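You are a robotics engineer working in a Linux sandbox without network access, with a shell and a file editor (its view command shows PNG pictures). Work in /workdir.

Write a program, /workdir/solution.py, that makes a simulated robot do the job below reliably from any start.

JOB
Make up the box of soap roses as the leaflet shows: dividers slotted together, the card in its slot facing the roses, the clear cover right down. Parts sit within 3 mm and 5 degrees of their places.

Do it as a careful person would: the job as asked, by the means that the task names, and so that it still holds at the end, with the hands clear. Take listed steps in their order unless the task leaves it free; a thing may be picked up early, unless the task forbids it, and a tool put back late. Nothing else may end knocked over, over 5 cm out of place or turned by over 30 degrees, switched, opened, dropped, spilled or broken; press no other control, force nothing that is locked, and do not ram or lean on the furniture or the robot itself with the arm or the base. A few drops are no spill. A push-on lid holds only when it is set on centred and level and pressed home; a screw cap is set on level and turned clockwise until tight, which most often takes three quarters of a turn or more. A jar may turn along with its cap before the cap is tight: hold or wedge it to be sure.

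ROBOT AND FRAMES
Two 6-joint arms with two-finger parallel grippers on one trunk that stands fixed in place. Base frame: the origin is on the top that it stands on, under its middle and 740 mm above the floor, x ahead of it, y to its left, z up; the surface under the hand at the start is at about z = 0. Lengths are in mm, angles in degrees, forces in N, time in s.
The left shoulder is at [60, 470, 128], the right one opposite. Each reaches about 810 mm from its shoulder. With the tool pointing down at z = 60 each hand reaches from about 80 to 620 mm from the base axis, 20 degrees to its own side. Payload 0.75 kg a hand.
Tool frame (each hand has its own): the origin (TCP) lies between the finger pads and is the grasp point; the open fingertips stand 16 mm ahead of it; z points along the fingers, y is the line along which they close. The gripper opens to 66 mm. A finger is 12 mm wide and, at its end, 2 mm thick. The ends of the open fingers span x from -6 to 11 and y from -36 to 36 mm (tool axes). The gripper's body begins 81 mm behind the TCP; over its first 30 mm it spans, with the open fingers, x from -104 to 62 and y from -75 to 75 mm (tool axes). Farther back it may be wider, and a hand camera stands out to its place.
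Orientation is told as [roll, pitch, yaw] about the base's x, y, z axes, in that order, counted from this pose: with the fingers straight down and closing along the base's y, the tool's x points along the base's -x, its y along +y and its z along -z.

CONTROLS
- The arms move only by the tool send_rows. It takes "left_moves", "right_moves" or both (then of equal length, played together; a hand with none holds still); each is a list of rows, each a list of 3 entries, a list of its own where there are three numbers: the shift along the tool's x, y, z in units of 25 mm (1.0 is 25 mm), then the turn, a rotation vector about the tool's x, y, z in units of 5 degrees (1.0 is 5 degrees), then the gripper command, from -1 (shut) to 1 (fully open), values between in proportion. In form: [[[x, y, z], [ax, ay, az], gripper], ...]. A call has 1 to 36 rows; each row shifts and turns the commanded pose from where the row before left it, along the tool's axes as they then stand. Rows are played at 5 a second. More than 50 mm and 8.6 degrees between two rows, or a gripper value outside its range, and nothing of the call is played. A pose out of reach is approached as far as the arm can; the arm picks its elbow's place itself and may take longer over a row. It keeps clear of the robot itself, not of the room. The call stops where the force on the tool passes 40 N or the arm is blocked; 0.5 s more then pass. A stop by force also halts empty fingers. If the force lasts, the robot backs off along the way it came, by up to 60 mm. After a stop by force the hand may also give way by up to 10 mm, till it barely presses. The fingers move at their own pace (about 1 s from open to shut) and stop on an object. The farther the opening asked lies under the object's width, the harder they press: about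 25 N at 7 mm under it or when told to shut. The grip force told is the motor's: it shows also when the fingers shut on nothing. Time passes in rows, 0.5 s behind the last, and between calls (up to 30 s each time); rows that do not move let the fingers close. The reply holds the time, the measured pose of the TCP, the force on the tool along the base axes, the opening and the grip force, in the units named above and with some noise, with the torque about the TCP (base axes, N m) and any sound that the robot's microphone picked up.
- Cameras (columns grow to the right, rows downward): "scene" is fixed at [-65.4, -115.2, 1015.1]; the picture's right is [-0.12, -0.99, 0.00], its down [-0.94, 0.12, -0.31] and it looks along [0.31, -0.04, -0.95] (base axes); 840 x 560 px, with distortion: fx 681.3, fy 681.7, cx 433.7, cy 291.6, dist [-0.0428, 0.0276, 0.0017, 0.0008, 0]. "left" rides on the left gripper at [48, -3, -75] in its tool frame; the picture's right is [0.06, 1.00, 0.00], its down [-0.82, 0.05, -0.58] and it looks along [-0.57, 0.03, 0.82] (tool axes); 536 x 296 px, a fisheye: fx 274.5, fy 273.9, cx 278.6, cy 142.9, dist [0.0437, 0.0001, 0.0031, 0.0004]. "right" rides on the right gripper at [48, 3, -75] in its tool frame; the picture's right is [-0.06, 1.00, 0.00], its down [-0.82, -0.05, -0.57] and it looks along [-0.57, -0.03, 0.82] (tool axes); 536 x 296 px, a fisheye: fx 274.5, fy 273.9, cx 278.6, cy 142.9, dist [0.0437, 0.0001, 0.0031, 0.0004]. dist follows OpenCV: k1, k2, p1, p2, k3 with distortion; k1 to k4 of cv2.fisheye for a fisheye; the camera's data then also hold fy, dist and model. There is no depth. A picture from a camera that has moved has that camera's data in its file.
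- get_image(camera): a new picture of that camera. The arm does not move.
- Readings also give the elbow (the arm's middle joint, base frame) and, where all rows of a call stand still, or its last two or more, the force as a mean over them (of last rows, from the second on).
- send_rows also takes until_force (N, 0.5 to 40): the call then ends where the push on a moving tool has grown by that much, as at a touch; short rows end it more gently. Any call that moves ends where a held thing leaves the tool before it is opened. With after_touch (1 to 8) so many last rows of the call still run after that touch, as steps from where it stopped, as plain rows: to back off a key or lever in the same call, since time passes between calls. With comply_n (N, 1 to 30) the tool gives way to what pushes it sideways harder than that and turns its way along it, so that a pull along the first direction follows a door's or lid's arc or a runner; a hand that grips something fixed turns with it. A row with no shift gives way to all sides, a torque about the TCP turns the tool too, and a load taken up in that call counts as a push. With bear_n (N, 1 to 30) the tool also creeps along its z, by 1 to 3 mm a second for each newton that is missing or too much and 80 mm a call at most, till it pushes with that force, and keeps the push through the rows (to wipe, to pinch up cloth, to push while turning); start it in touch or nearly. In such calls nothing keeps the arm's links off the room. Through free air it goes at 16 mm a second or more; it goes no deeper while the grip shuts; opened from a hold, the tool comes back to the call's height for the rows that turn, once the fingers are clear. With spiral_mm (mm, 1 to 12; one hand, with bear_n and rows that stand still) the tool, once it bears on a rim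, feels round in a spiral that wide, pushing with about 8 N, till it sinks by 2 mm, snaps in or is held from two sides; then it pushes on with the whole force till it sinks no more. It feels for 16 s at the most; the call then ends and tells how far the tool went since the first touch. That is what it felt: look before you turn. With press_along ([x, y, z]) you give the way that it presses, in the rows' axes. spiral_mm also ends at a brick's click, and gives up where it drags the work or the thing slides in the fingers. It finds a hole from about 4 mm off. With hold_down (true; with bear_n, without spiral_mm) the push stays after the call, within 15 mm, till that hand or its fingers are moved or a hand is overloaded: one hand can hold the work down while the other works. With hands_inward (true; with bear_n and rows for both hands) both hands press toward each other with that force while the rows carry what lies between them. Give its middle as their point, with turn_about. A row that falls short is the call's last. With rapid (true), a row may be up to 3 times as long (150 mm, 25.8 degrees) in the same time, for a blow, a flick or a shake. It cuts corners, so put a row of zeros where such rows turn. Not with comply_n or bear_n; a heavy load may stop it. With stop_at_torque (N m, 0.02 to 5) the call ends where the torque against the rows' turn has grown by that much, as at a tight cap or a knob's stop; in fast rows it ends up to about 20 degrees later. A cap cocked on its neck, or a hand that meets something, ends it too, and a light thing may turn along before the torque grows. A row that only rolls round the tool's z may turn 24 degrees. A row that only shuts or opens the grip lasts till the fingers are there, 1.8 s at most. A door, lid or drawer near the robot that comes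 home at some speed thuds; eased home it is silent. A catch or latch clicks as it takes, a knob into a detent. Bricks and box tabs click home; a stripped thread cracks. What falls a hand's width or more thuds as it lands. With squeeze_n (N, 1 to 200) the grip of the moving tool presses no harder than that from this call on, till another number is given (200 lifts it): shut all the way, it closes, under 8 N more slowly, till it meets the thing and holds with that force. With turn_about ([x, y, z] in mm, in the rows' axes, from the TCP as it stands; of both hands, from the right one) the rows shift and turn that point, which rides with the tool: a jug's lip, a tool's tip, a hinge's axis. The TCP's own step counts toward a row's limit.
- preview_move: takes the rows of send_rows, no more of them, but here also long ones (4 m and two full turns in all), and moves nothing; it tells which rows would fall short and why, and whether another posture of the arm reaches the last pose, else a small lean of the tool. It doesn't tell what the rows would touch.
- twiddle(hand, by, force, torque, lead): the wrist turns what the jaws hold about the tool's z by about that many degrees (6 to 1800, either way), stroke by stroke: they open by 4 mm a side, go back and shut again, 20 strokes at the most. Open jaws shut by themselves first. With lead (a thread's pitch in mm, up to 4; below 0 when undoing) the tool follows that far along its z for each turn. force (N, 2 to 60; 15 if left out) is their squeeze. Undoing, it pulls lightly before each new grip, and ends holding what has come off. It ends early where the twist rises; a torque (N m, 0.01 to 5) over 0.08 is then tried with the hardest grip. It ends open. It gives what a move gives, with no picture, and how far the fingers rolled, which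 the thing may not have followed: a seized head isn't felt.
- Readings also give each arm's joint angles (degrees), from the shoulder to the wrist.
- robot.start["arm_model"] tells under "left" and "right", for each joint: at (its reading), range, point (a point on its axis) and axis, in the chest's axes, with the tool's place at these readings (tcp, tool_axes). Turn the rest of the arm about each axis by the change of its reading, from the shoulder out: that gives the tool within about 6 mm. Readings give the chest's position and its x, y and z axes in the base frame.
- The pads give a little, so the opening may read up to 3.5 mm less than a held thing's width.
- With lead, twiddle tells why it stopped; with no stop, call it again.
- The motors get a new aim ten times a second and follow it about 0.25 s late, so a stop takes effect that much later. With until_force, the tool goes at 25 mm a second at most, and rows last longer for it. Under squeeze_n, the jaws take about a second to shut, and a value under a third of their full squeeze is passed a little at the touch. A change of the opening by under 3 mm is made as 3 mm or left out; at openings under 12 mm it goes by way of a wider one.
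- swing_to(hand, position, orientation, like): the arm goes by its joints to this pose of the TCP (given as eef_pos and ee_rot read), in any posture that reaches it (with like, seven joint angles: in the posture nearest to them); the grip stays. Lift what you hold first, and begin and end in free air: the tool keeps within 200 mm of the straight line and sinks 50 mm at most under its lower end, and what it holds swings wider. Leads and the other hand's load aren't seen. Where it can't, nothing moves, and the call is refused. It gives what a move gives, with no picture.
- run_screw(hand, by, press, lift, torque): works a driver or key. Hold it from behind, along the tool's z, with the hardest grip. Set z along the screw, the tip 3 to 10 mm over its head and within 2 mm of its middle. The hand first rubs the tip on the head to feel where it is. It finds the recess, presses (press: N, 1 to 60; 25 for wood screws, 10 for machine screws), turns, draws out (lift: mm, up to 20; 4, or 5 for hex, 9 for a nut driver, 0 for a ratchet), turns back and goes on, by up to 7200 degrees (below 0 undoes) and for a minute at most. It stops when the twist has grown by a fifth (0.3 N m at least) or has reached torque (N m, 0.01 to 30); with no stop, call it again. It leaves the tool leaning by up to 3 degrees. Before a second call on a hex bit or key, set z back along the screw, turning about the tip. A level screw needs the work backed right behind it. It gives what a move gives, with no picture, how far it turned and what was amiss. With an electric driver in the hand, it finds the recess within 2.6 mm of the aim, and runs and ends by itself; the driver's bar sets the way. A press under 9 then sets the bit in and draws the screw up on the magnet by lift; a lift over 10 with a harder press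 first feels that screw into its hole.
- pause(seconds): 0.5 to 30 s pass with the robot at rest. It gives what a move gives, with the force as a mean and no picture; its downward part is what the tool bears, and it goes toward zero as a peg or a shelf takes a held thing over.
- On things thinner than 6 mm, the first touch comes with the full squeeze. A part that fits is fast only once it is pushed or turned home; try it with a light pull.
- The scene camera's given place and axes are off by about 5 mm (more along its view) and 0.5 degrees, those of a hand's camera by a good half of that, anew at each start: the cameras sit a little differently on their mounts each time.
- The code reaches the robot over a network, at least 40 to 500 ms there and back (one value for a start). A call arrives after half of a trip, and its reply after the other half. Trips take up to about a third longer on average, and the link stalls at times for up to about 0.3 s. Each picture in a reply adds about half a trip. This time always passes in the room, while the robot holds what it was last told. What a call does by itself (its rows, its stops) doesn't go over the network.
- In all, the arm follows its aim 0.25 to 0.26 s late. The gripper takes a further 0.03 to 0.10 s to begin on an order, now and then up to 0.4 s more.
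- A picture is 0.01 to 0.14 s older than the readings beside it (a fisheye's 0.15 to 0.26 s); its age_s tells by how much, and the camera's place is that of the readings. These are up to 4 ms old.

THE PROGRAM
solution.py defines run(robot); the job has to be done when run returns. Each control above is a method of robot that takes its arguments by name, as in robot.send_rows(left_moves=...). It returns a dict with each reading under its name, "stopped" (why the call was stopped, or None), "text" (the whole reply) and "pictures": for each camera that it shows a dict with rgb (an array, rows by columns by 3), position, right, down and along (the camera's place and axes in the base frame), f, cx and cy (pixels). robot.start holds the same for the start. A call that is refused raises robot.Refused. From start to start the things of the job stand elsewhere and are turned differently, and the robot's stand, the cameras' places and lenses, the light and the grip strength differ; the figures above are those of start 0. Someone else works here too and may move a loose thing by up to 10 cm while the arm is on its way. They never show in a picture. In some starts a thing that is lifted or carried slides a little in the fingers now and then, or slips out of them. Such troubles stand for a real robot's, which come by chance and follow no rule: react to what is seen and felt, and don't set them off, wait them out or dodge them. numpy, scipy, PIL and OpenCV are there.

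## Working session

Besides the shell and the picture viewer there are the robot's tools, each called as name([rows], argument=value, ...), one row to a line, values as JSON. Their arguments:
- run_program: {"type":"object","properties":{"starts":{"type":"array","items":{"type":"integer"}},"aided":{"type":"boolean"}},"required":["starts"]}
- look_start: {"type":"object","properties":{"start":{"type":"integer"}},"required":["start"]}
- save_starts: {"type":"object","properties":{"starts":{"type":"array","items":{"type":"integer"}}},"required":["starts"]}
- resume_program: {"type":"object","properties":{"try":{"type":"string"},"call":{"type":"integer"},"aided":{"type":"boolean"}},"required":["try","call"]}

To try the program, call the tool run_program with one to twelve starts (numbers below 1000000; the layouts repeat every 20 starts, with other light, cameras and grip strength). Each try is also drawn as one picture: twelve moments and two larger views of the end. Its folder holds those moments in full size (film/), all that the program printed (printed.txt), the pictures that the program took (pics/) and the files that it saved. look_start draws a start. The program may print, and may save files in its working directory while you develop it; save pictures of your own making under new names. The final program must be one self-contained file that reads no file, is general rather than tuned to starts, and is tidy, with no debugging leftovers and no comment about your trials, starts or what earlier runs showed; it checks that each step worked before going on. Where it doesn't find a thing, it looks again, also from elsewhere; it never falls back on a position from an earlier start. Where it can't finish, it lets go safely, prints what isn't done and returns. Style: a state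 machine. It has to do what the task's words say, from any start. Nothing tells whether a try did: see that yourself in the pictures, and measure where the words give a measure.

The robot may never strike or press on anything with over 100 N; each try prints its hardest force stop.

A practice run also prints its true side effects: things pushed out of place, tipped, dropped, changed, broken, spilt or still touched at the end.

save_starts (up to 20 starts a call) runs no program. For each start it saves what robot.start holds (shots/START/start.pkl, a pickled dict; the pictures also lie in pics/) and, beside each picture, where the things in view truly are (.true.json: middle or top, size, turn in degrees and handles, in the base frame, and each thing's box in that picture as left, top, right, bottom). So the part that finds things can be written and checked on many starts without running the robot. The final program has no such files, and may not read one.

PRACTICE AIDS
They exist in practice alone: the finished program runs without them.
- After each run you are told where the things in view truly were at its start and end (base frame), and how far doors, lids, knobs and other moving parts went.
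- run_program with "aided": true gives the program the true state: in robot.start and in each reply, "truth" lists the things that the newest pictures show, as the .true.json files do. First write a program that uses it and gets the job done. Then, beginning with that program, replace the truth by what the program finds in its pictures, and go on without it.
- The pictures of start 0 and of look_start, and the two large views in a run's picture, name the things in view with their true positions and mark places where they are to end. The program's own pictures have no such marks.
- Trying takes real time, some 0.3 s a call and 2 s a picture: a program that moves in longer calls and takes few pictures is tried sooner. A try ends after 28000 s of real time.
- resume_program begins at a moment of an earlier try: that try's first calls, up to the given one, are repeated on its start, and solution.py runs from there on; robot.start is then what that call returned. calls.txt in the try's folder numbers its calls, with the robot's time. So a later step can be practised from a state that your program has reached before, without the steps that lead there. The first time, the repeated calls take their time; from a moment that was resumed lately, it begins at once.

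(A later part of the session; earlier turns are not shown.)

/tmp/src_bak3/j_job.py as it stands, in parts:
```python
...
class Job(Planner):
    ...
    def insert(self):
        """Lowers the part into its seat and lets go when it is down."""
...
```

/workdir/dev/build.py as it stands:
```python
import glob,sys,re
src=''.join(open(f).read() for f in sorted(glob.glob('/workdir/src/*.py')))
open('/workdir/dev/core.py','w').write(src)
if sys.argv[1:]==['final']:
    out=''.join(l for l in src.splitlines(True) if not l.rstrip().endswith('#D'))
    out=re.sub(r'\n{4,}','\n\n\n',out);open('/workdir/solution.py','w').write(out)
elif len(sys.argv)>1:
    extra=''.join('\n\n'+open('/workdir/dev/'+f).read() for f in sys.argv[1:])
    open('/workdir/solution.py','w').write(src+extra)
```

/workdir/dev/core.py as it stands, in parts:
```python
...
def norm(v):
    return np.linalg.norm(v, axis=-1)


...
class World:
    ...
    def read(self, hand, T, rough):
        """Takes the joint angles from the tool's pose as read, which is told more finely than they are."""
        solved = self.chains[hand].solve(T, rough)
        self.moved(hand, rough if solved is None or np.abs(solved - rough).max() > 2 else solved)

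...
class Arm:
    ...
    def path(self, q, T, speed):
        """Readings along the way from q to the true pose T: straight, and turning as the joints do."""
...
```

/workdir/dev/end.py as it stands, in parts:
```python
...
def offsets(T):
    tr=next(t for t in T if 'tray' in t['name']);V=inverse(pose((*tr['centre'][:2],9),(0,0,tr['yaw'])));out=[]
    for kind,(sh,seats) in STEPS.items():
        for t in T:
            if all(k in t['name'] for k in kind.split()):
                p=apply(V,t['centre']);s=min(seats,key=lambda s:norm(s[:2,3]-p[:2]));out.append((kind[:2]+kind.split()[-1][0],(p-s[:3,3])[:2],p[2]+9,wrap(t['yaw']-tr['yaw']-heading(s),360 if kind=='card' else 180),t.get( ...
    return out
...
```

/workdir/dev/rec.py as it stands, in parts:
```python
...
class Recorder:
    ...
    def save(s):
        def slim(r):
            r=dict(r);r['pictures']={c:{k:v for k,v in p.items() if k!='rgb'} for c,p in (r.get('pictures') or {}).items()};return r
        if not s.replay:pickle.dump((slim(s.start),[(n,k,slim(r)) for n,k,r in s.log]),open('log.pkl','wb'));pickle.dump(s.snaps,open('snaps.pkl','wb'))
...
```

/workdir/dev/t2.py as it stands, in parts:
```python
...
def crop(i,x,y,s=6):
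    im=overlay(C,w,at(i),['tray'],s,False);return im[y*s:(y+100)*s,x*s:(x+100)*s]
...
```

run_program(starts=[300,301,302,303,304,305,306,307,308,309,310,311], aided=false)

```text
start 300: the program ran to its end; ended at 1029 s after 447 calls; force stops 0; side effects: none; picture: runs/028_start300/film.png
truly, at the start (base frame, mm): gift tray middle [296.0, -169.0, 27.0], turned -91.0 degrees; long divider middle [443.0, -170.0, 23.0], turned -91.0 degrees; short divider middle [400.0, -20.0, 23.0], turned -1.0 degrees; short divider middle [401.0, 30.0, 23.0], turned -1.0 degrees; pink soap rose middle [245.0, -18.0, 30.0], turned -91.0 degrees; purple soap rose middle [246.0, 52.0, 29.0], turned -41.0 degrees; pink soap rose middle [247.0, 122.0, 30.0], turned 9.0 degrees; purple soap rose middle [317.0, 121.0, 29.0], turned 59.0 degrees; pink soap rose middle [452.0, 120.0, 30.0], turned 109.0 degrees; purple soap rose middle [385.0, 120.0, 29.0], turned 159.0 degrees; message card middle [440.0, -385.0, 38.0], turned -91.0 degrees; clear cover middle [305.0, -504.0, 52.0], turned -13.0 degrees; soap rose board middle [338.0, -169.0, 9.0], turned -91.0 degrees; soap rose leaflet middle [598.0, -95.0, 133.0], turned -91.0 degrees; kraft stock box middle [688.0, 204.0, 23.0], turned -88.0 degrees
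truly, at the end (base frame, mm): gift tray middle [300.0, -167.0, 27.0], turned -91.0 degrees; long divider middle [298.0, -167.0, 33.0], turned -91.0 degrees; short divider middle [298.0, -136.0, 33.0], turned 0.0 degrees; short divider middle [298.0, -198.0, 33.0], turned -1.0 degrees; pink soap rose middle [267.0, -168.0, 40.0], turned 120.0 degrees; purple soap rose middle [265.0, -230.0, 39.0], turned 62.0 degrees; pink soap rose middle [329.0, -230.0, 40.0], turned 86.0 degrees; purple soap rose middle [328.0, -167.0, 39.0], turned 44.0 degrees; pink soap rose middle [331.0, -104.0, 40.0], turned -27.0 degrees; purple soap rose middle [267.0, -103.0, 39.0], turned 114.0 degrees; message card middle [365.0, -167.0, 48.0], turned -90.0 degrees; clear cover middle [301.0, -168.0, 62.0], turned -91.0 degrees; soap rose board middle [338.0, -169.0, 9.0], turned -91.0 degrees
The box is made up.

start 301: the program ran to its end; ended at 1077 s after 549 calls; force stops 0; side effects: none; picture: runs/028_start301/film.png
truly, at the start (base frame, mm): gift tray middle [267.0, -125.0, 27.0], turned 40.0 degrees; long divider middle [450.0, -85.0, 23.0], turned -92.0 degrees; short divider middle [410.0, 66.0, 23.0], turned -2.0 degrees; short divider middle [412.0, 116.0, 23.0], turned -2.0 degrees; pink soap rose middle [255.0, 72.0, 30.0], turned -92.0 degrees; purple soap rose middle [258.0, 142.0, 29.0], turned -42.0 degrees; pink soap rose middle [260.0, 212.0, 30.0], turned 8.0 degrees; purple soap rose middle [330.0, 209.0, 29.0], turned 58.0 degrees; pink soap rose middle [465.0, 204.0, 30.0], turned 108.0 degrees; purple soap rose middle [398.0, 207.0, 29.0], turned 158.0 degrees; message card middle [441.0, -300.0, 38.0], turned -92.0 degrees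; clear cover middle [298.0, -368.0, 52.0], turned 180.0 degrees; soap rose board middle [345.0, -82.0, 9.0], turned -92.0 degrees; soap rose leaflet middle [613.0, -53.0, 133.0], turned -89.0 degrees; kraft stock box middle [688.0, 304.0, 23.0], turned -88.0 degrees; kraft stock box middle [688.0, 396.0, 23.0], turned -94.0 degrees
truly, at the end (base frame, mm): gift tray middle [268.0, -125.0, 27.0], turned 41.0 degrees; long divider middle [270.0, -127.0, 33.0], turned 41.0 degrees; short divider middle [294.0, -106.0, 33.0], turned -50.0 degrees; short divider middle [246.0, -147.0, 33.0], turned -49.0 degrees; pink soap rose middle [203.0, -143.0, 39.0], turned -142.0 degrees; purple soap rose middle [248.0, -103.0, 39.0], turned -32.0 degrees; pink soap rose middle [295.0, -61.0, 39.0], turned -84.0 degrees; purple soap rose middle [242.0, -192.0, 39.0], turned -124.0 degrees; pink soap rose middle [289.0, -150.0, 40.0], turned 135.0 degrees; purple soap rose middle [338.0, -110.0, 39.0], turned 153.0 degrees; message card middle [226.0, -76.0, 48.0], turned 41.0 degrees; clear cover middle [267.0, -125.0, 62.0], turned -140.0 degrees; soap rose board middle [345.0, -81.0, 9.0], turned -92.0 degrees
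The box is made up.

start 302: the program ran to its end; ended at 1065 s after 494 calls; force stops 0; side effects: none; picture: runs/028_start302/film.png
truly, at the start (base frame, mm): gift tray middle [257.0, -134.0, 27.0], turned -104.0 degrees; long divider middle [410.0, -117.0, 23.0], turned -89.0 degrees; short divider middle [363.0, 33.0, 23.0], turned 1.0 degrees; short divider middle [362.0, 83.0, 23.0], turned 1.0 degrees; pink soap rose middle [208.0, 31.0, 30.0], turned -89.0 degrees; purple soap rose middle [207.0, 101.0, 29.0], turned -39.0 degrees; pink soap rose middle [206.0, 171.0, 30.0], turned 11.0 degrees; purple soap rose middle [276.0, 172.0, 29.0], turned 61.0 degrees; pink soap rose middle [411.0, 173.0, 30.0], turned 111.0 degrees; purple soap rose middle [344.0, 172.0, 29.0], turned 161.0 degrees; message card middle [411.0, -332.0, 38.0], turned -89.0 degrees; clear cover middle [299.0, -431.0, 52.0], turned -54.0 degrees; soap rose board middle [305.0, -118.0, 9.0], turned -89.0 degrees; soap rose leaflet middle [570.0, -116.0, 133.0], turned -88.0 degrees; kraft stock box middle [638.0, 254.0, 23.0], turned -88.0 degrees; kraft stock box middle [638.0, 346.0, 23.0], turned -94.0 degrees
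truly, at the end (base frame, mm): gift tray middle [257.0, -134.0, 27.0], turned -104.0 degrees; long divider middle [254.0, -133.0, 33.0], turned -104.0 degrees; short divider middle [246.0, -163.0, 33.0], turned -14.0 degrees; short divider middle [262.0, -103.0, 33.0], turned -14.0 degrees; pink soap rose middle [224.0, -125.0, 40.0], turned -149.0 degrees; purple soap rose middle [208.0, -186.0, 39.0], turned -76.0 degrees; pink soap rose middle [302.0, -80.0, 40.0], turned -44.0 degrees; purple soap rose middle [285.0, -140.0, 39.0], turned -163.0 degrees; pink soap rose middle [270.0, -201.0, 40.0], turned -128.0 degrees; purple soap rose middle [240.0, -64.0, 39.0], turned 106.0 degrees; message card middle [320.0, -150.0, 48.0], turned -104.0 degrees; clear cover middle [257.0, -134.0, 62.0], turned -104.0 degrees; soap rose board middle [304.0, -118.0, 9.0], turned -89.0 degrees
The box is made up.

start 303: the program ran to its end; ended at 1228 s after 552 calls; force stops 0; side effects: none; picture: runs/028_start303/film.png
truly, at the start (base frame, mm): gift tray middle [278.0, -33.0, 27.0], turned -98.0 degrees; long divider middle [424.0, -53.0, 23.0], turned -98.0 degrees; short divider middle [400.0, 101.0, 23.0], turned -8.0 degrees; short divider middle [407.0, 151.0, 23.0], turned -8.0 degrees; pink soap rose middle [247.0, 123.0, 30.0], turned -98.0 degrees; purple soap rose middle [256.0, 192.0, 29.0], turned -48.0 degrees; pink soap rose middle [266.0, 262.0, 30.0], turned 2.0 degrees; purple soap rose middle [336.0, 252.0, 29.0], turned 52.0 degrees; pink soap rose middle [469.0, 233.0, 30.0], turned 102.0 degrees; purple soap rose middle [403.0, 242.0, 29.0], turned 152.0 degrees; message card middle [393.0, -266.0, 38.0], turned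 -98.0 degrees; clear cover middle [240.0, -287.0, 52.0], turned 78.0 degrees; soap rose board middle [320.0, -39.0, 9.0], turned -98.0 degrees; soap rose leaflet middle [620.0, -38.0, 133.0], turned -88.0 degrees; kraft stock box middle [688.0, 396.0, 23.0], turned -94.0 degrees; kraft stock box middle [688.0, 304.0, 23.0], turned -88.0 degrees
truly, at the end (base frame, mm): gift tray middle [280.0, -34.0, 27.0], turned -97.0 degrees; long divider middle [277.0, -33.0, 33.0], turned -97.0 degrees; short divider middle [281.0, -3.0, 33.0], turned 173.0 degrees; short divider middle [274.0, -65.0, 33.0], turned 173.0 degrees; pink soap rose middle [301.0, -100.0, 40.0], turned -35.0 degrees; purple soap rose middle [309.0, -38.0, 39.0], turned -100.0 degrees; pink soap rose middle [318.0, 24.0, 40.0], turned 40.0 degrees; purple soap rose middle [237.0, -93.0, 39.0], turned -2.0 degrees; pink soap rose middle [245.0, -30.0, 40.0], turned -39.0 degrees; purple soap rose middle [253.0, 34.0, 39.0], turned 10.0 degrees; message card middle [345.0, -42.0, 48.0], turned -97.0 degrees; clear cover middle [281.0, -33.0, 62.0], turned 83.0 degrees
The box is made up.

start 304: the program ran to its end; ended at 912 s after 488 calls; force stops 0; side effects: none; picture: runs/028_start304/film.png
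truly, at the start (base frame, mm): gift tray middle [315.0, -148.0, 27.0], turned -88.0 degrees; long divider middle [462.0, -142.0, 23.0], turned -88.0 degrees; short divider middle [411.0, 6.0, 23.0], turned 2.0 degrees; short divider middle [409.0, 56.0, 23.0], turned 2.0 degrees; pink soap rose middle [256.0, 0.0, 30.0], turned -88.0 degrees; purple soap rose middle [254.0, 70.0, 29.0], turned -38.0 degrees; pink soap rose middle [251.0, 140.0, 30.0], turned 12.0 degrees; purple soap rose middle [321.0, 143.0, 29.0], turned 62.0 degrees; pink soap rose middle [456.0, 148.0, 30.0], turned 112.0 degrees; purple soap rose middle [389.0, 145.0, 29.0], turned 162.0 degrees; message card middle [468.0, -357.0, 38.0], turned -88.0 degrees; clear cover middle [313.0, -443.0, 51.0], turned -21.0 degrees; soap rose board middle [357.0, -146.0, 9.0], turned -88.0 degrees; soap rose leaflet middle [621.0, -178.0, 133.0], turned -91.0 degrees; kraft stock box middle [688.0, 204.0, 23.0], turned -88.0 degrees; kraft stock box middle [688.0, 296.0, 23.0], turned -94.0 degrees
truly, at the end (base frame, mm): gift tray middle [317.0, -147.0, 27.0], turned -87.0 degrees; long divider middle [314.0, -147.0, 33.0], turned 93.0 degrees; short divider middle [313.0, -115.0, 33.0], turned 3.0 degrees; short divider middle [316.0, -178.0, 33.0], turned 2.0 degrees; pink soap rose middle [281.0, -149.0, 40.0], turned -41.0 degrees; purple soap rose middle [285.0, -212.0, 39.0], turned -37.0 degrees; pink soap rose middle [350.0, -209.0, 40.0], turned 74.0 degrees; purple soap rose middle [346.0, -146.0, 39.0], turned -146.0 degrees; pink soap rose middle [343.0, -83.0, 40.0], turned 69.0 degrees; purple soap rose middle [280.0, -86.0, 39.0], turned 120.0 degrees; message card middle [383.0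, -145.0, 48.0], turned -87.0 degrees; clear cover middle [318.0, -147.0, 62.0], turned -88.0 degrees; soap rose board middle [357.0, -146.0, 9.0], turned -88.0 degrees
The box is made up.

start 305: the program ran to its end; ended at 933 s after 510 calls; force stops 0; side effects: none; picture: runs/028_start305/film.png
truly, at the start (base frame, mm): gift tray middle [305.0, -170.0, 27.0], turned -90.0 degrees; long divider middle [452.0, -170.0, 23.0], turned -90.0 degrees; short divider middle [407.0, -20.0, 23.0], turned 0.0 degrees; short divider middle [407.0, 30.0, 23.0], turned 0.0 degrees; pink soap rose middle [252.0, -19.0, 30.0], turned -90.0 degrees; purple soap rose middle [253.0, 51.0, 29.0], turned -40.0 degrees; pink soap rose middle [253.0, 121.0, 30.0], turned 10.0 degrees; purple soap rose middle [323.0, 120.0, 29.0], turned 60.0 degrees; pink soap rose middle [458.0, 120.0, 30.0], turned 110.0 degrees; purple soap rose middle [391.0, 120.0, 29.0], turned 160.0 degrees; message card middle [449.0, -385.0, 38.0], turned -90.0 degrees; clear cover middle [314.0, -459.0, 52.0], turned -178.0 degrees; soap rose board middle [347.0, -170.0, 9.0], turned -90.0 degrees; soap rose leaflet middle [600.0, -178.0, 133.0], turned -90.0 degrees; kraft stock box middle [688.0, 204.0, 23.0], turned -88.0 degrees
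truly, at the end (base frame, mm): gift tray middle [305.0, -167.0, 27.0], turned -90.0 degrees; long divider middle [302.0, -166.0, 33.0], turned 90.0 degrees; short divider middle [302.0, -135.0, 33.0], turned 0.0 degrees; short divider middle [302.0, -198.0, 33.0], turned -180.0 degrees; pink soap rose middle [334.0, -103.0, 40.0], turned -50.0 degrees; purple soap rose middle [270.0, -229.0, 39.0], turned -11.0 degrees; pink soap rose middle [334.0, -229.0, 40.0], turned 85.0 degrees; purple soap rose middle [334.0, -165.0, 39.0], turned -46.0 degrees; pink soap rose middle [270.0, -167.0, 40.0], turned -25.0 degrees; purple soap rose middle [269.0, -104.0, 39.0], turned 116.0 degrees; message card middle [370.0, -166.0, 48.0], turned -90.0 degrees; clear cover middle [306.0, -167.0, 62.0], turned 90.0 degrees; soap rose board middle [347.0, -168.0, 9.0], turned -90.0 degrees
The box is made up.

start 306: the program ran to its end; ended at 1034 s after 491 calls; force stops 0; side effects: none; picture: runs/028_start306/film.png
truly, at the start (base frame, mm): gift tray middle [301.0, -167.0, 27.0], turned -91.0 degrees; long divider middle [448.0, -169.0, 23.0], turned -91.0 degrees; short divider middle [405.0, -19.0, 23.0], turned -1.0 degrees; short divider middle [406.0, 31.0, 23.0], turned -1.0 degrees; pink soap rose middle [250.0, -16.0, 30.0], turned -91.0 degrees; purple soap rose middle [251.0, 54.0, 29.0], turned -41.0 degrees; pink soap rose middle [253.0, 124.0, 30.0], turned 9.0 degrees; purple soap rose middle [323.0, 123.0, 29.0], turned 59.0 degrees; pink soap rose middle [458.0, 120.0, 30.0], turned 109.0 degrees; purple soap rose middle [391.0, 121.0, 29.0], turned 159.0 degrees; message card middle [443.0, -384.0, 38.0], turned -91.0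 degrees; clear cover middle [261.0, -398.0, 52.0], turned 99.0 degrees; soap rose board middle [343.0, -168.0, 9.0], turned -91.0 degrees; soap rose leaflet middle [622.0, -92.0, 133.0], turned -91.0 degrees; kraft stock box middle [688.0, 204.0, 23.0], turned -88.0 degrees; kraft stock box middle [688.0, 296.0, 23.0], turned -94.0 degrees
truly, at the end (base frame, mm): gift tray middle [304.0, -167.0, 27.0], turned -90.0 degrees; long divider middle [301.0, -167.0, 33.0], turned 90.0 degrees; short divider middle [301.0, -135.0, 33.0], turned -1.0 degrees; short divider middle [301.0, -198.0, 33.0], turned -1.0 degrees; pink soap rose middle [270.0, -166.0, 40.0], turned -47.0 degrees; purple soap rose middle [270.0, -229.0, 39.0], turned -11.0 degrees; pink soap rose middle [333.0, -229.0, 40.0], turned 84.0 degrees; purple soap rose middle [334.0, -167.0, 39.0], turned 43.0 degrees; pink soap rose middle [334.0, -102.0, 40.0], turned -27.0 degrees; purple soap rose middle [270.0, -103.0, 39.0], turned 23.0 degrees; message card middle [370.0, -168.0, 48.0], turned -90.0 degrees; clear cover middle [305.0, -167.0, 62.0], turned -90.0 degrees; soap rose board middle [343.0, -168.0, 9.0], turned -91.0 degrees
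The box is made up.

start 307: the program ran to its end; ended at 883 s after 430 calls; force stops 0; side effects: none; picture: runs/028_start307/film.png
truly, at the start (base frame, mm): gift tray middle [310.0, -162.0, 27.0], turned -89.0 degrees; long divider middle [457.0, -159.0, 23.0], turned -89.0 degrees; short divider middle [408.0, -10.0, 23.0], turned 1.0 degrees; short divider middle [407.0, 40.0, 23.0], turned 1.0 degrees; pink soap rose middle [253.0, -13.0, 30.0], turned -89.0 degrees; purple soap rose middle [252.0, 57.0, 29.0], turned -39.0 degrees; pink soap rose middle [250.0, 127.0, 30.0], turned 11.0 degrees; purple soap rose middle [320.0, 128.0, 29.0], turned 61.0 degrees; pink soap rose middle [455.0, 131.0, 30.0], turned 111.0 degrees; purple soap rose middle [388.0, 130.0, 29.0], turned 161.0 degrees; message card middle [460.0, -374.0, 38.0], turned -89.0 degrees; clear cover middle [332.0, -397.0, 52.0], turned 1.0 degrees; soap rose board middle [352.0, -161.0, 9.0], turned -89.0 degrees; soap rose leaflet middle [622.0, -161.0, 133.0], turned -90.0 degrees; kraft stock box middle [688.0, 204.0, 23.0], turned -88.0 degrees
truly, at the end (base frame, mm): gift tray middle [311.0, -160.0, 27.0], turned -89.0 degrees; long divider middle [308.0, -160.0, 33.0], turned 91.0 degrees; short divider middle [307.0, -128.0, 33.0], turned 1.0 degrees; short divider middle [309.0, -191.0, 33.0], turned 1.0 degrees; pink soap rose middle [276.0, -160.0, 40.0], turned -43.0 degrees; purple soap rose middle [278.0, -224.0, 39.0], turned -7.0 degrees; pink soap rose middle [342.0, -222.0, 40.0], turned 72.0 degrees; purple soap rose middle [339.0, -159.0, 39.0], turned -41.0 degrees; pink soap rose middle [339.0, -95.0, 40.0], turned -54.0 degrees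; purple soap rose middle [274.0, -96.0, 39.0], turned 118.0 degrees; message card middle [376.0, -159.0, 48.0], turned -88.0 degrees; clear cover middle [311.0, -159.0, 62.0], turned -89.0 degrees; soap rose board middle [352.0, -161.0, 9.0], turned -89.0 degrees
The box is made up.

start 308: the program ran to its end; ended at 1009 s after 494 calls; force stops 0; side effects: none; picture: runs/028_start308/film.png
truly, at the start (base frame, mm): gift tray middle [222.0, -41.0, 27.0], turned -171.0 degrees; long divider middle [396.0, -43.0, 23.0], turned -91.0 degrees; short divider middle [353.0, 107.0, 23.0], turned -1.0 degrees; short divider middle [354.0, 157.0, 23.0], turned -1.0 degrees; pink soap rose middle [198.0, 110.0, 30.0], turned -91.0 degrees; purple soap rose middle [199.0, 180.0, 29.0], turned -41.0 degrees; pink soap rose middle [200.0, 250.0, 30.0], turned 9.0 degrees; purple soap rose middle [270.0, 249.0, 29.0], turned 59.0 degrees; pink soap rose middle [405.0, 247.0, 30.0], turned 109.0 degrees; purple soap rose middle [338.0, 248.0, 29.0], turned 159.0 degrees; message card middle [392.0, -258.0, 38.0], turned -91.0 degrees; clear cover middle [208.0, -290.0, 52.0], turned -5.0 degrees; soap rose board middle [291.0, -42.0, 9.0], turned -91.0 degrees; soap rose leaflet middle [560.0, -80.0, 133.0], turned -92.0 degrees; kraft stock box middle [638.0, 396.0, 23.0], turned -94.0 degrees; kraft stock box middle [638.0, 488.0, 23.0], turned -87.0 degrees
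truly, at the end (base frame, mm): gift tray middle [221.0, -39.0, 27.0], turned -171.0 degrees; long divider middle [220.0, -36.0, 33.0], turned -171.0 degrees; short divider middle [251.0, -31.0, 33.0], turned -81.0 degrees; short divider middle [190.0, -41.0, 33.0], turned -81.0 degrees; pink soap rose middle [288.0, -57.0, 40.0], turned -18.0 degrees; purple soap rose middle [224.0, -67.0, 39.0], turned -80.0 degrees; pink soap rose middle [164.0, -78.0, 39.0], turned 154.0 degrees; purple soap rose middle [278.0, 6.0, 39.0], turned -156.0 degrees; pink soap rose middle [215.0, -5.0, 40.0], turned -108.0 degrees; purple soap rose middle [154.0, -14.0, 39.0], turned -146.0 degrees; message card middle [232.0, -104.0, 48.0], turned -171.0 degrees; clear cover middle [222.0, -38.0, 62.0], turned 9.0 degrees
The box is made up.

start 309: the program ran to its end; ended at 1116 s after 562 calls; force stops 0; side effects: none; picture: runs/028_start309/film.png
truly, at the start (base frame, mm): gift tray middle [318.0, -155.0, 27.0], turned -88.0 degrees; long divider middle [464.0, -151.0, 23.0], turned -88.0 degrees; short divider middle [414.0, -2.0, 23.0], turned 2.0 degrees; short divider middle [413.0, 48.0, 23.0], turned 2.0 degrees; pink soap rose middle [260.0, -7.0, 30.0], turned -88.0 degrees; purple soap rose middle [257.0, 63.0, 29.0], turned -38.0 degrees; pink soap rose middle [255.0, 133.0, 30.0], turned 12.0 degrees; purple soap rose middle [325.0, 135.0, 29.0], turned 62.0 degrees; pink soap rose middle [460.0, 139.0, 30.0], turned 112.0 degrees; purple soap rose middle [393.0, 137.0, 29.0], turned 162.0 degrees; message card middle [470.0, -365.0, 38.0], turned -88.0 degrees; clear cover middle [309.0, -395.0, 52.0], turned -175.0 degrees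; soap rose board middle [360.0, -154.0, 9.0], turned -88.0 degrees; soap rose leaflet middle [620.0, -150.0, 133.0], turned -90.0 degrees; kraft stock box middle [688.0, 204.0, 23.0], turned -88.0 degrees; kraft stock box middle [688.0, 296.0, 23.0], turned -94.0 degrees
truly, at the end (base frame, mm): gift tray middle [320.0, -158.0, 27.0], turned -88.0 degrees; long divider middle [317.0, -158.0, 33.0], turned 92.0 degrees; short divider middle [319.0, -190.0, 33.0], turned 2.0 degrees; short divider middle [316.0, -126.0, 33.0], turned 2.0 degrees; pink soap rose middle [346.0, -94.0, 40.0], turned 49.0 degrees; purple soap rose middle [288.0, -221.0, 39.0], turned -23.0 degrees; pink soap rose middle [350.0, -220.0, 40.0], turned 69.0 degrees; purple soap rose middle [350.0, -157.0, 39.0], turned -50.0 degrees; pink soap rose middle [286.0, -160.0, 40.0], turned 66.0 degrees; purple soap rose middle [283.0, -96.0, 39.0], turned -58.0 degrees; message card middle [384.0, -155.0, 48.0], turned -87.0 degrees; clear cover middle [321.0, -158.0, 62.0], turned 92.0 degrees; soap rose board middle [359.0, -154.0, 9.0], turned -88.0 degrees
The box is made up.

start 310: the program ran to its end; ended at 1131 s after 565 calls; force stops 0; side effects: none; picture: runs/028_start310/film.png
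truly, at the start (base frame, mm): gift tray middle [273.0, -123.0, 27.0], turned -19.0 degrees; long divider middle [448.0, -75.0, 23.0], turned -90.0 degrees; short divider middle [402.0, 75.0, 23.0], turned 0.0 degrees; short divider middle [402.0, 125.0, 23.0], turned 0.0 degrees; pink soap rose middle [247.0, 75.0, 30.0], turned -90.0 degrees; purple soap rose middle [247.0, 145.0, 29.0], turned -40.0 degrees; pink soap rose middle [247.0, 215.0, 30.0], turned 10.0 degrees; purple soap rose middle [317.0, 215.0, 29.0], turned 60.0 degrees; pink soap rose middle [452.0, 215.0, 30.0], turned 110.0 degrees; purple soap rose middle [385.0, 215.0, 29.0], turned 160.0 degrees; message card middle [446.0, -290.0, 38.0], turned -90.0 degrees; clear cover middle [298.0, -361.0, 52.0], turned -177.0 degrees; soap rose board middle [343.0, -75.0, 9.0], turned -90.0 degrees; soap rose leaflet middle [611.0, -36.0, 133.0], turned -89.0 degrees; kraft stock box middle [688.0, 304.0, 23.0], turned -88.0 degrees; kraft stock box middle [688.0, 396.0, 23.0], turned -94.0 degrees
truly, at the end (base frame, mm): gift tray middle [270.0, -125.0, 27.0], turned -18.0 degrees; long divider middle [269.0, -127.0, 33.0], turned -18.0 degrees; short divider middle [239.0, -118.0, 33.0], turned -108.0 degrees; short divider middle [298.0, -137.0, 33.0], turned -108.0 degrees; pink soap rose middle [258.0, -158.0, 40.0], turned -107.0 degrees; purple soap rose middle [278.0, -98.0, 39.0], turned -88.0 degrees; pink soap rose middle [218.0, -77.0, 39.0], turned -52.0 degrees; purple soap rose middle [199.0, -138.0, 39.0], turned -1.0 degrees; pink soap rose middle [337.0, -117.0, 40.0], turned -43.0 degrees; purple soap rose middle [319.0, -177.0, 39.0], turned 96.0 degrees; message card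 middle [288.0, -64.0, 48.0], turned -18.0 degrees; clear cover middle [270.0, -125.0, 62.0], turned 162.0 degrees; soap rose board middle [342.0, -75.0, 9.0], turned -90.0 degrees
The box is made up.

start 311: the program ran to its end; ended at 930 s after 479 calls; force stops 0; side effects: none; picture: runs/028_start311/film.png
truly, at the start (base frame, mm): gift tray middle [311.0, -246.0, 27.0], turned -4.0 degrees; long divider middle [457.0, -147.0, 23.0], turned -90.0 degrees; short divider middle [412.0, 3.0, 23.0], turned 0.0 degrees; short divider middle [412.0, 53.0, 23.0], turned 0.0 degrees; pink soap rose middle [257.0, 3.0, 30.0], turned -90.0 degrees; purple soap rose middle [257.0, 73.0, 29.0], turned -40.0 degrees; pink soap rose middle [257.0, 143.0, 30.0], turned 10.0 degrees; purple soap rose middle [327.0, 143.0, 29.0], turned 60.0 degrees; pink soap rose middle [462.0, 143.0, 30.0], turned 110.0 degrees; purple soap rose middle [395.0, 143.0, 29.0], turned 160.0 degrees; message card middle [456.0, -362.0, 38.0], turned -90.0 degrees; clear cover middle [316.0, -451.0, 52.0], turned 171.0 degrees; soap rose board middle [352.0, -147.0, 9.0], turned -90.0 degrees; soap rose leaflet middle [606.0, -142.0, 133.0], turned -91.0 degrees; kraft stock box middle [688.0, 204.0, 23.0], turned -88.0 degrees
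truly, at the end (base frame, mm): gift tray middle [312.0, -244.0, 27.0], turned -4.0 degrees; long divider middle [312.0, -247.0, 33.0], turned 176.0 degrees; short divider middle [280.0, -245.0, 33.0], turned 86.0 degrees; short divider middle [343.0, -250.0, 33.0], turned -94.0 degrees; pink soap rose middle [376.0, -220.0, 40.0], turned -43.0 degrees; purple soap rose middle [247.0, -274.0, 39.0], turned -60.0 degrees; pink soap rose middle [252.0, -211.0, 40.0], turned -118.0 degrees; purple soap rose middle [314.0, -216.0, 39.0], turned -5.0 degrees; pink soap rose middle [309.0, -280.0, 40.0], turned 53.0 degrees; purple soap rose middle [372.0, -283.0, 39.0], turned 112.0 degrees; message card middle [317.0, -181.0, 48.0], turned -4.0 degrees; clear cover middle [312.0, -245.0, 62.0], turned 176.0 degrees; soap rose board middle [352.0, -147.0, 9.0], turned -90.0 degrees
The box is made up.
```

```bash
cd /workdir && cat dev/end.py; ls runs/028_start300
```

```text
"""python dev/end.py RUNPREFIX: the parts' true offsets from their seats at the end (last truth seen of each)"""
import sys,glob,pickle,re;sys.path.insert(0,'/workdir/dev')
from core import *
def offsets(T):
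    tr=next(t for t in T if 'tray' in t['name']);V=inverse(pose((*tr['centre'][:2],9),(0,0,tr['yaw'])));out=[]
    for kind,(sh,seats) in STEPS.items():
        for t in T:
            if all(k in t['name'] for k in kind.split()):
                p=apply(V,t['centre']);s=min(seats,key=lambda s:norm(s[:2,3]-p[:2]));out.append((kind[:2]+kind.split()[-1][0],(p-s[:3,3])[:2],p[2]+9,wrap(t['yaw']-tr['yaw']-heading(s),360 if kind=='card' else 180),t.get('tilt',0)))
    return out
if __name__=='__main__':
  for pre in sys.argv[1:]:
    for d in sorted(glob.glob(f'/workdir/runs/{pre}*')):
        st,L=pickle.load(open(d+'/log.pkl','rb'));T=next(r['truth'] for n,k,r in L[::-1] if r.get('truth') and sum('rose' in t['name'] and 'soap rose b' not in t['name'] and 'leaf' not in t['name'] for t in r['truth'])>=6)
        print(d[-7:],' '.join(f'{k}:{norm(o):.1f}'+(f'/z{z:.0f}' if k[2]!='r' else '')+(f'/t{t}' if t>1 else '') for k,o,z,y,t in offsets(T)))
calls.txt
film
film.png
pics
printed.txt
solution.py
```

View /workdir/runs/028_start303/film.png

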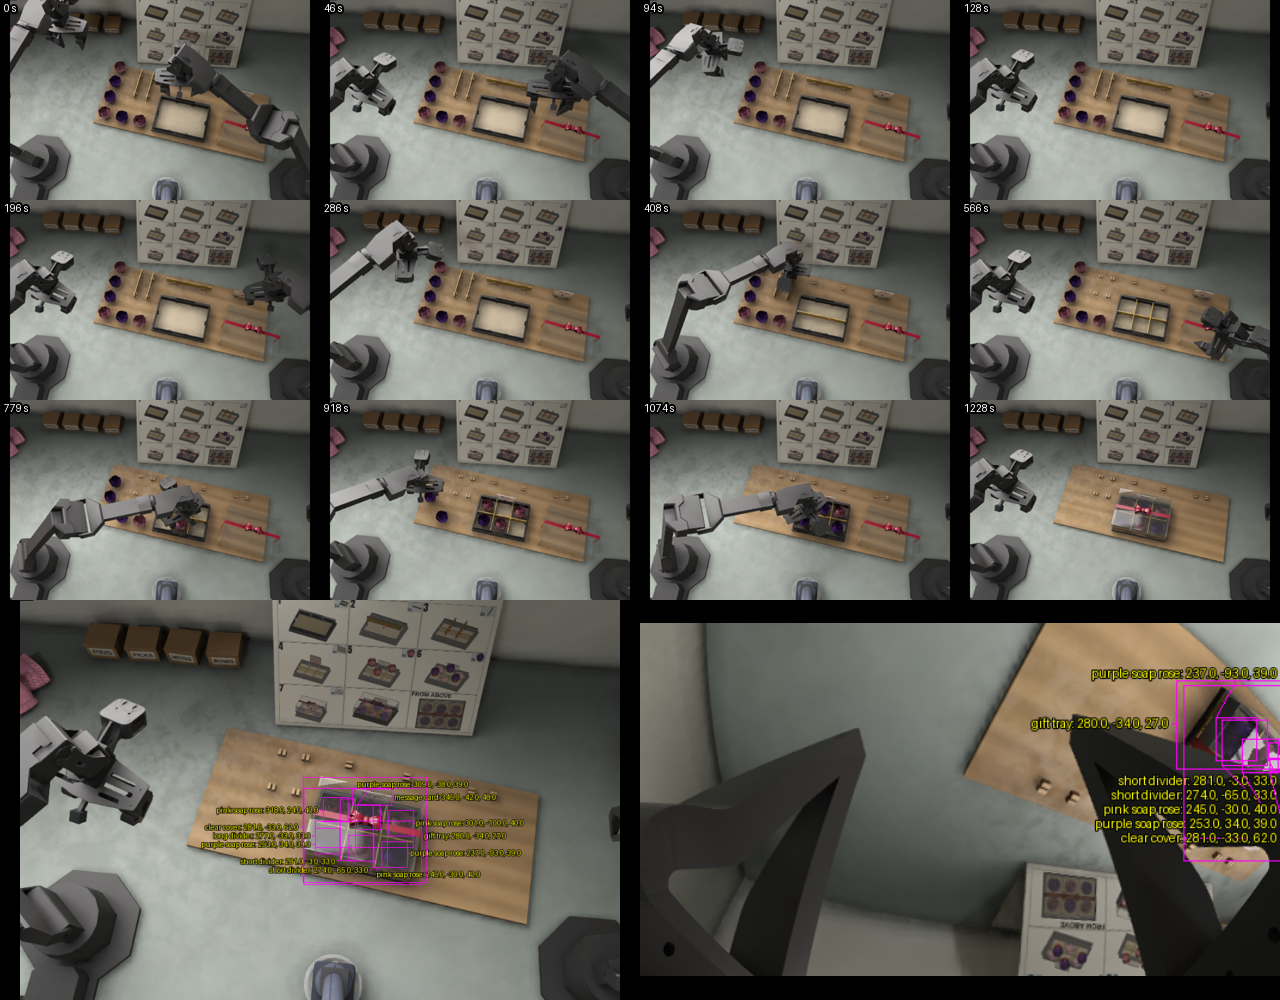

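```bash
cd /workdir && cat > dev/tally.py <<'EOF'
"""offsets from typed-in end positions: start tray long short short p u p u p u card cover (x,y,z,yaw)"""
import sys;sys.path.insert(0,'/workdir/dev')
from end import *
def report(text):
    for line in text.strip().splitlines():
        st,rest=line.split(':');T=[]
        for it in rest.split(';'):
            w=it.split();name={'T':'gift tray','L':'long divider','S':'short divider','P':'pink soap rose','U':'purple soap rose','C':'message card','V':'clear cover'}[w[0]]
            T.append(dict(name=name,centre=[float(v) for v in w[1:4]],yaw=float(w[4])))
        O=offsets(T)
        print(st,len(O),' '.join(f'{k}:{norm(o):.1f}'+(f'/{y:.0f}deg' if k[2]!='r' else '') for k,o,z,y,t in O),' WORST %.1f'%max(norm(o) for k,o,z,y,t in O))
if __name__=='__main__':report(open(sys.argv[1]).read())
EOF
cat > dev/r028.txt <<'EOF'
300: T 300 -167 27 -91; L 298 -167 33 -91; S 298 -136 33 0; S 298 -198 33 -1; P 267 -168 40 120; U 265 -230 39 62; P 329 -230 40 86; U 328 -167 39 44; P 331 -104 40 -27; U 267 -103 39 114; C 365 -167 48 -90; V 301 -168 62 -91
301: T 268 -125 27 41; L 270 -127 33 41; S 294 -106 33 -50; S 246 -147 33 -49; P 203 -143 39 0; U 248 -103 39 0; P 295 -61 39 0; U 242 -192 39 0; P 289 -150 40 0; U 338 -110 39 0; C 226 -76 48 41; V 267 -125 62 -140
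302: T 257 -134 27 -104; L 254 -133 33 -104; S 246 -163 33 -14; S 262 -103 33 -14; P 224 -125 40 0; U 208 -186 39 0; P 302 -80 40 0; U 285 -140 39 0; P 270 -201 40 0; U 240 -64 39 0; C 320 -150 48 -104; V 257 -134 62 -104
303: T 280 -34 27 -97; L 277 -33 33 -97; S 281 -3 33 173; S 274 -65 33 173; P 301 -100 40 0; U 309 -38 39 0; P 318 24 40 0; U 237 -93 39 0; P 245 -30 40 0; U 253 34 39 0; C 345 -42 48 -97; V 281 -33 62 83
304: T 317 -147 27 -87; L 314 -147 33 93; S 313 -115 33 3; S 316 -178 33 2; P 281 -149 40 0; U 285 -212 39 0; P 350 -209 40 0; U 346 -146 39 0; P 343 -83 40 0; U 280 -86 39 0; C 383 -145 48 -87; V 318 -147 62 -88
305: T 305 -167 27 -90; L 302 -166 33 90; S 302 -135 33 0; S 302 -198 33 -180; P 334 -103 40 0; U 270 -229 39 0; P 334 -229 40 0; U 334 -165 39 0; P 270 -167 40 0; U 269 -104 39 0; C 370 -166 48 -90; V 306 -167 62 90
306: T 304 -167 27 -90; L 301 -167 33 90; S 301 -135 33 -1; S 301 -198 33 -1; P 270 -166 40 0; U 270 -229 39 0; P 333 -229 40 0; U 334 -167 39 0; P 334 -102 40 0; U 270 -103 39 0; C 370 -168 48 -90; V 305 -167 62 -90
307: T 311 -160 27 -89; L 308 -160 33 91; S 307 -128 33 1; S 309 -191 33 1; P 276 -160 40 0; U 278 -224 39 0; P 342 -222 40 0; U 339 -159 39 0; P 339 -95 40 0; U 274 -96 39 0; C 376 -159 48 -88; V 311 -159 62 -89
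308: T 221 -39 27 -171; L 220 -36 33 -171; S 251 -31 33 -81; S 190 -41 33 -81; P 288 -57 40 0; U 224 -67 39 0; P 164 -78 39 0; U 278 6 39 0; P 215 -5 40 0; U 154 -14 39 0; C 232 -104 48 -171; V 222 -38 62 9
309: T 320 -158 27 -88; L 317 -158 33 92; S 319 -190 33 2; S 316 -126 33 2; P 346 -94 40 0; U 288 -221 39 0; P 350 -220 40 0; U 350 -157 39 0; P 286 -160 40 0; U 283 -96 39 0; C 384 -155 48 -87; V 321 -158 62 92
310: T 270 -125 27 -18; L 269 -127 33 -18; S 239 -118 33 -108; S 298 -137 33 -108; P 258 -158 40 0; U 278 -98 39 0; P 218 -77 39 0; U 199 -138 39 0; P 337 -117 40 0; U 319 -177 39 0; C 288 -64 48 -18; V 270 -125 62 162
311: T 312 -244 27 -4; L 312 -247 33 176; S 280 -245 33 86; S 343 -250 33 -94; P 376 -220 40 0; U 247 -274 39 0; P 252 -211 40 0; U 314 -216 39 0; P 309 -280 40 0; U 372 -283 39 0; C 317 -181 48 -4; V 312 -245 62 176
EOF
python dev/tally.py dev/r028.txt; cat runs/028_*/printed.txt; grep -c . runs/028_*/calls.txt; grep -il 'thud\|crack' runs/028_*/calls.txt; head -5 runs/028_start301/calls.txt | cut -c1-300
```

```text
300 11 lod:1.0/0deg shd:0.7/1deg shd:1.6/0deg cac:1.5/1deg pir:2.6 pir:1.2 pir:1.0 pur:1.3 pur:1.1 pur:1.0 coc:1.4/0deg  WORST 2.6
301 11 lod:0.3/0deg shd:0.7/-1deg shd:1.0/0deg cac:0.7/0deg pir:2.1 pir:1.7 pir:2.4 pur:1.0 pur:1.6 pur:0.5 coc:1.0/-1deg  WORST 2.4
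302 11 lod:0.3/0deg shd:1.0/0deg shd:0.4/0deg cac:1.0/0deg pir:1.1 pir:1.6 pir:1.1 pur:0.7 pur:1.0 pur:1.8 coc:0.0/0deg  WORST 1.8
303 11 lod:0.6/0deg shd:0.6/0deg shd:0.8/0deg cac:1.5/0deg pir:0.1 pir:1.8 pir:0.4 pur:0.5 pur:0.9 pur:1.2 coc:1.4/0deg  WORST 1.8
304 11 lod:0.2/0deg shd:1.0/0deg shd:0.7/-1deg cac:2.5/0deg pir:1.1 pir:1.0 pir:0.5 pur:0.4 pur:0.5 pur:1.3 coc:1.0/-1deg  WORST 2.5
305 11 lod:1.0/0deg shd:0.5/0deg shd:0.5/0deg cac:1.4/0deg pir:1.0 pir:1.0 pir:0.0 pur:1.0 pur:2.0 pur:1.0 coc:1.0/0deg  WORST 2.0
306 11 lod:0.0/0deg shd:0.5/-1deg shd:0.5/-1deg cac:2.2/0deg pir:1.4 pir:1.0 pir:2.2 pur:1.4 pur:1.0 pur:1.4 coc:1.0/0deg  WORST 2.2
307 11 lod:0.1/0deg shd:0.7/0deg shd:0.7/0deg cac:1.0/1deg pir:0.6 pir:1.0 pir:1.5 pur:1.0 pur:1.1 pur:1.9 coc:1.0/0deg  WORST 1.9
308 11 lod:0.5/0deg shd:0.7/0deg shd:0.6/0deg cac:2.0/0deg pir:0.8 pir:0.9 pir:0.8 pur:1.7 pur:0.6 pur:0.8 coc:1.4/0deg  WORST 2.0
309 11 lod:0.1/0deg shd:1.0/0deg shd:0.6/0deg cac:0.8/1deg pir:0.8 pir:1.2 pir:1.3 pur:1.4 pur:1.0 pur:0.3 coc:1.0/0deg  WORST 1.4
310 11 lod:0.9/0deg shd:0.2/0deg shd:1.2/0deg cac:1.8/0deg pir:1.2 pir:1.4 pir:1.9 pur:1.1 pur:0.9 pur:0.8 coc:0.0/0deg  WORST 1.9
311 11 lod:0.2/0deg shd:0.4/0deg shd:0.8/0deg cac:1.0/0deg pir:1.0 pir:0.9 pir:1.2 pur:0.6 pur:0.9 pur:0.5 coc:1.0/0deg  WORST 1.2
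The box is made up.
The box is made up.
The box is made up.
The box is made up.
The box is made up.
The box is made up.
The box is made up.
The box is made up.
The box is made up.
The box is made up.
The box is made up.
The box is made up.
runs/028_start300/calls.txt:447
runs/028_start301/calls.txt:549
runs/028_start302/calls.txt:494
runs/028_start303/calls.txt:552
runs/028_start304/calls.txt:488
runs/028_start305/calls.txt:510
runs/028_start306/calls.txt:491
runs/028_start307/calls.txt:430
runs/028_start308/calls.txt:494
runs/028_start309/calls.txt:562
runs/028_start310/calls.txt:565
runs/028_start311/calls.txt:479
1 0.1 s get_image
2 4.2 s send_rows
3 4.2 s get_image
4 7.9 s send_rows
5 8.0 s get_image
```

```bash
cd /workdir && python - <<'EOF'
from PIL import Image
import glob
ims=[]
for d in sorted(glob.glob('runs/028_*')):
    f=sorted(glob.glob(d+'/film/*'))
    ims.append(f)
print(ims[0])
EOF
```

```text
['runs/028_start300/film/00_0s.png', 'runs/028_start300/film/01_44s.png', 'runs/028_start300/film/02_82s.png', 'runs/028_start300/film/03_126s.png', 'runs/028_start300/film/04_182s.png', 'runs/028_start300/film/05_258s.png', 'runs/028_start300/film/06_325s.png', 'runs/028_start300/film/07_456s.png', 'runs/028_start300/film/08_636s.png', 'runs/028_start300/film/09_827s.png', 'runs/028_start300/film/10_921s.png', 'runs/028_start300/film/11_1029s.png']
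```

```bash
cd /workdir && cp solution.py /tmp/solution_028.py && python - <<'EOF'
from PIL import Image,ImageDraw
import glob
W,H=420,280
S=Image.new('RGB',(W*4,H*3))
for i,d in enumerate(sorted(glob.glob('runs/028_*'))):
    f=sorted(glob.glob(d+'/film/*'))[-1]
    im=Image.open(f).convert('RGB');w,h=im.size
    im=im.crop((int(w*.2),int(h*.25),int(w*.9),int(h*.95))).resize((W,H),Image.LANCZOS)
    ImageDraw.Draw(im).text((3,3),d[-3:],fill='yellow')
    S.paste(im,(i%4*W,i//4*H))
S.save('dev/a.png')
EOF
```

```text
(no output)
```

View /workdir/dev/a.png

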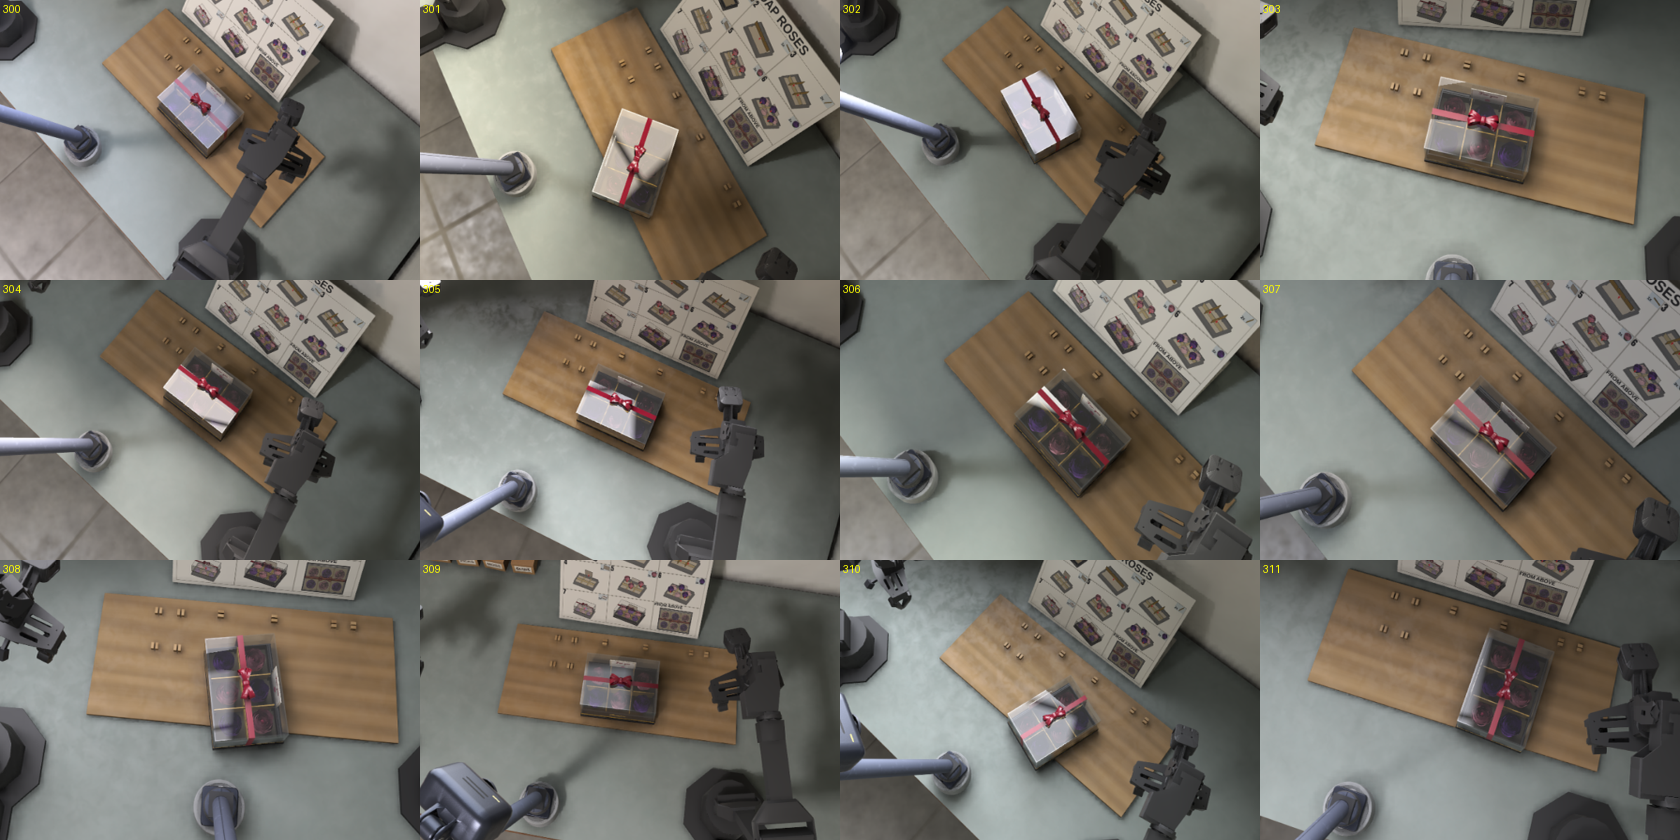

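```bash
cd /workdir && python dev/build.py rec.py && wc solution.py
```

```text
  2130  12000 101943 solution.py
```

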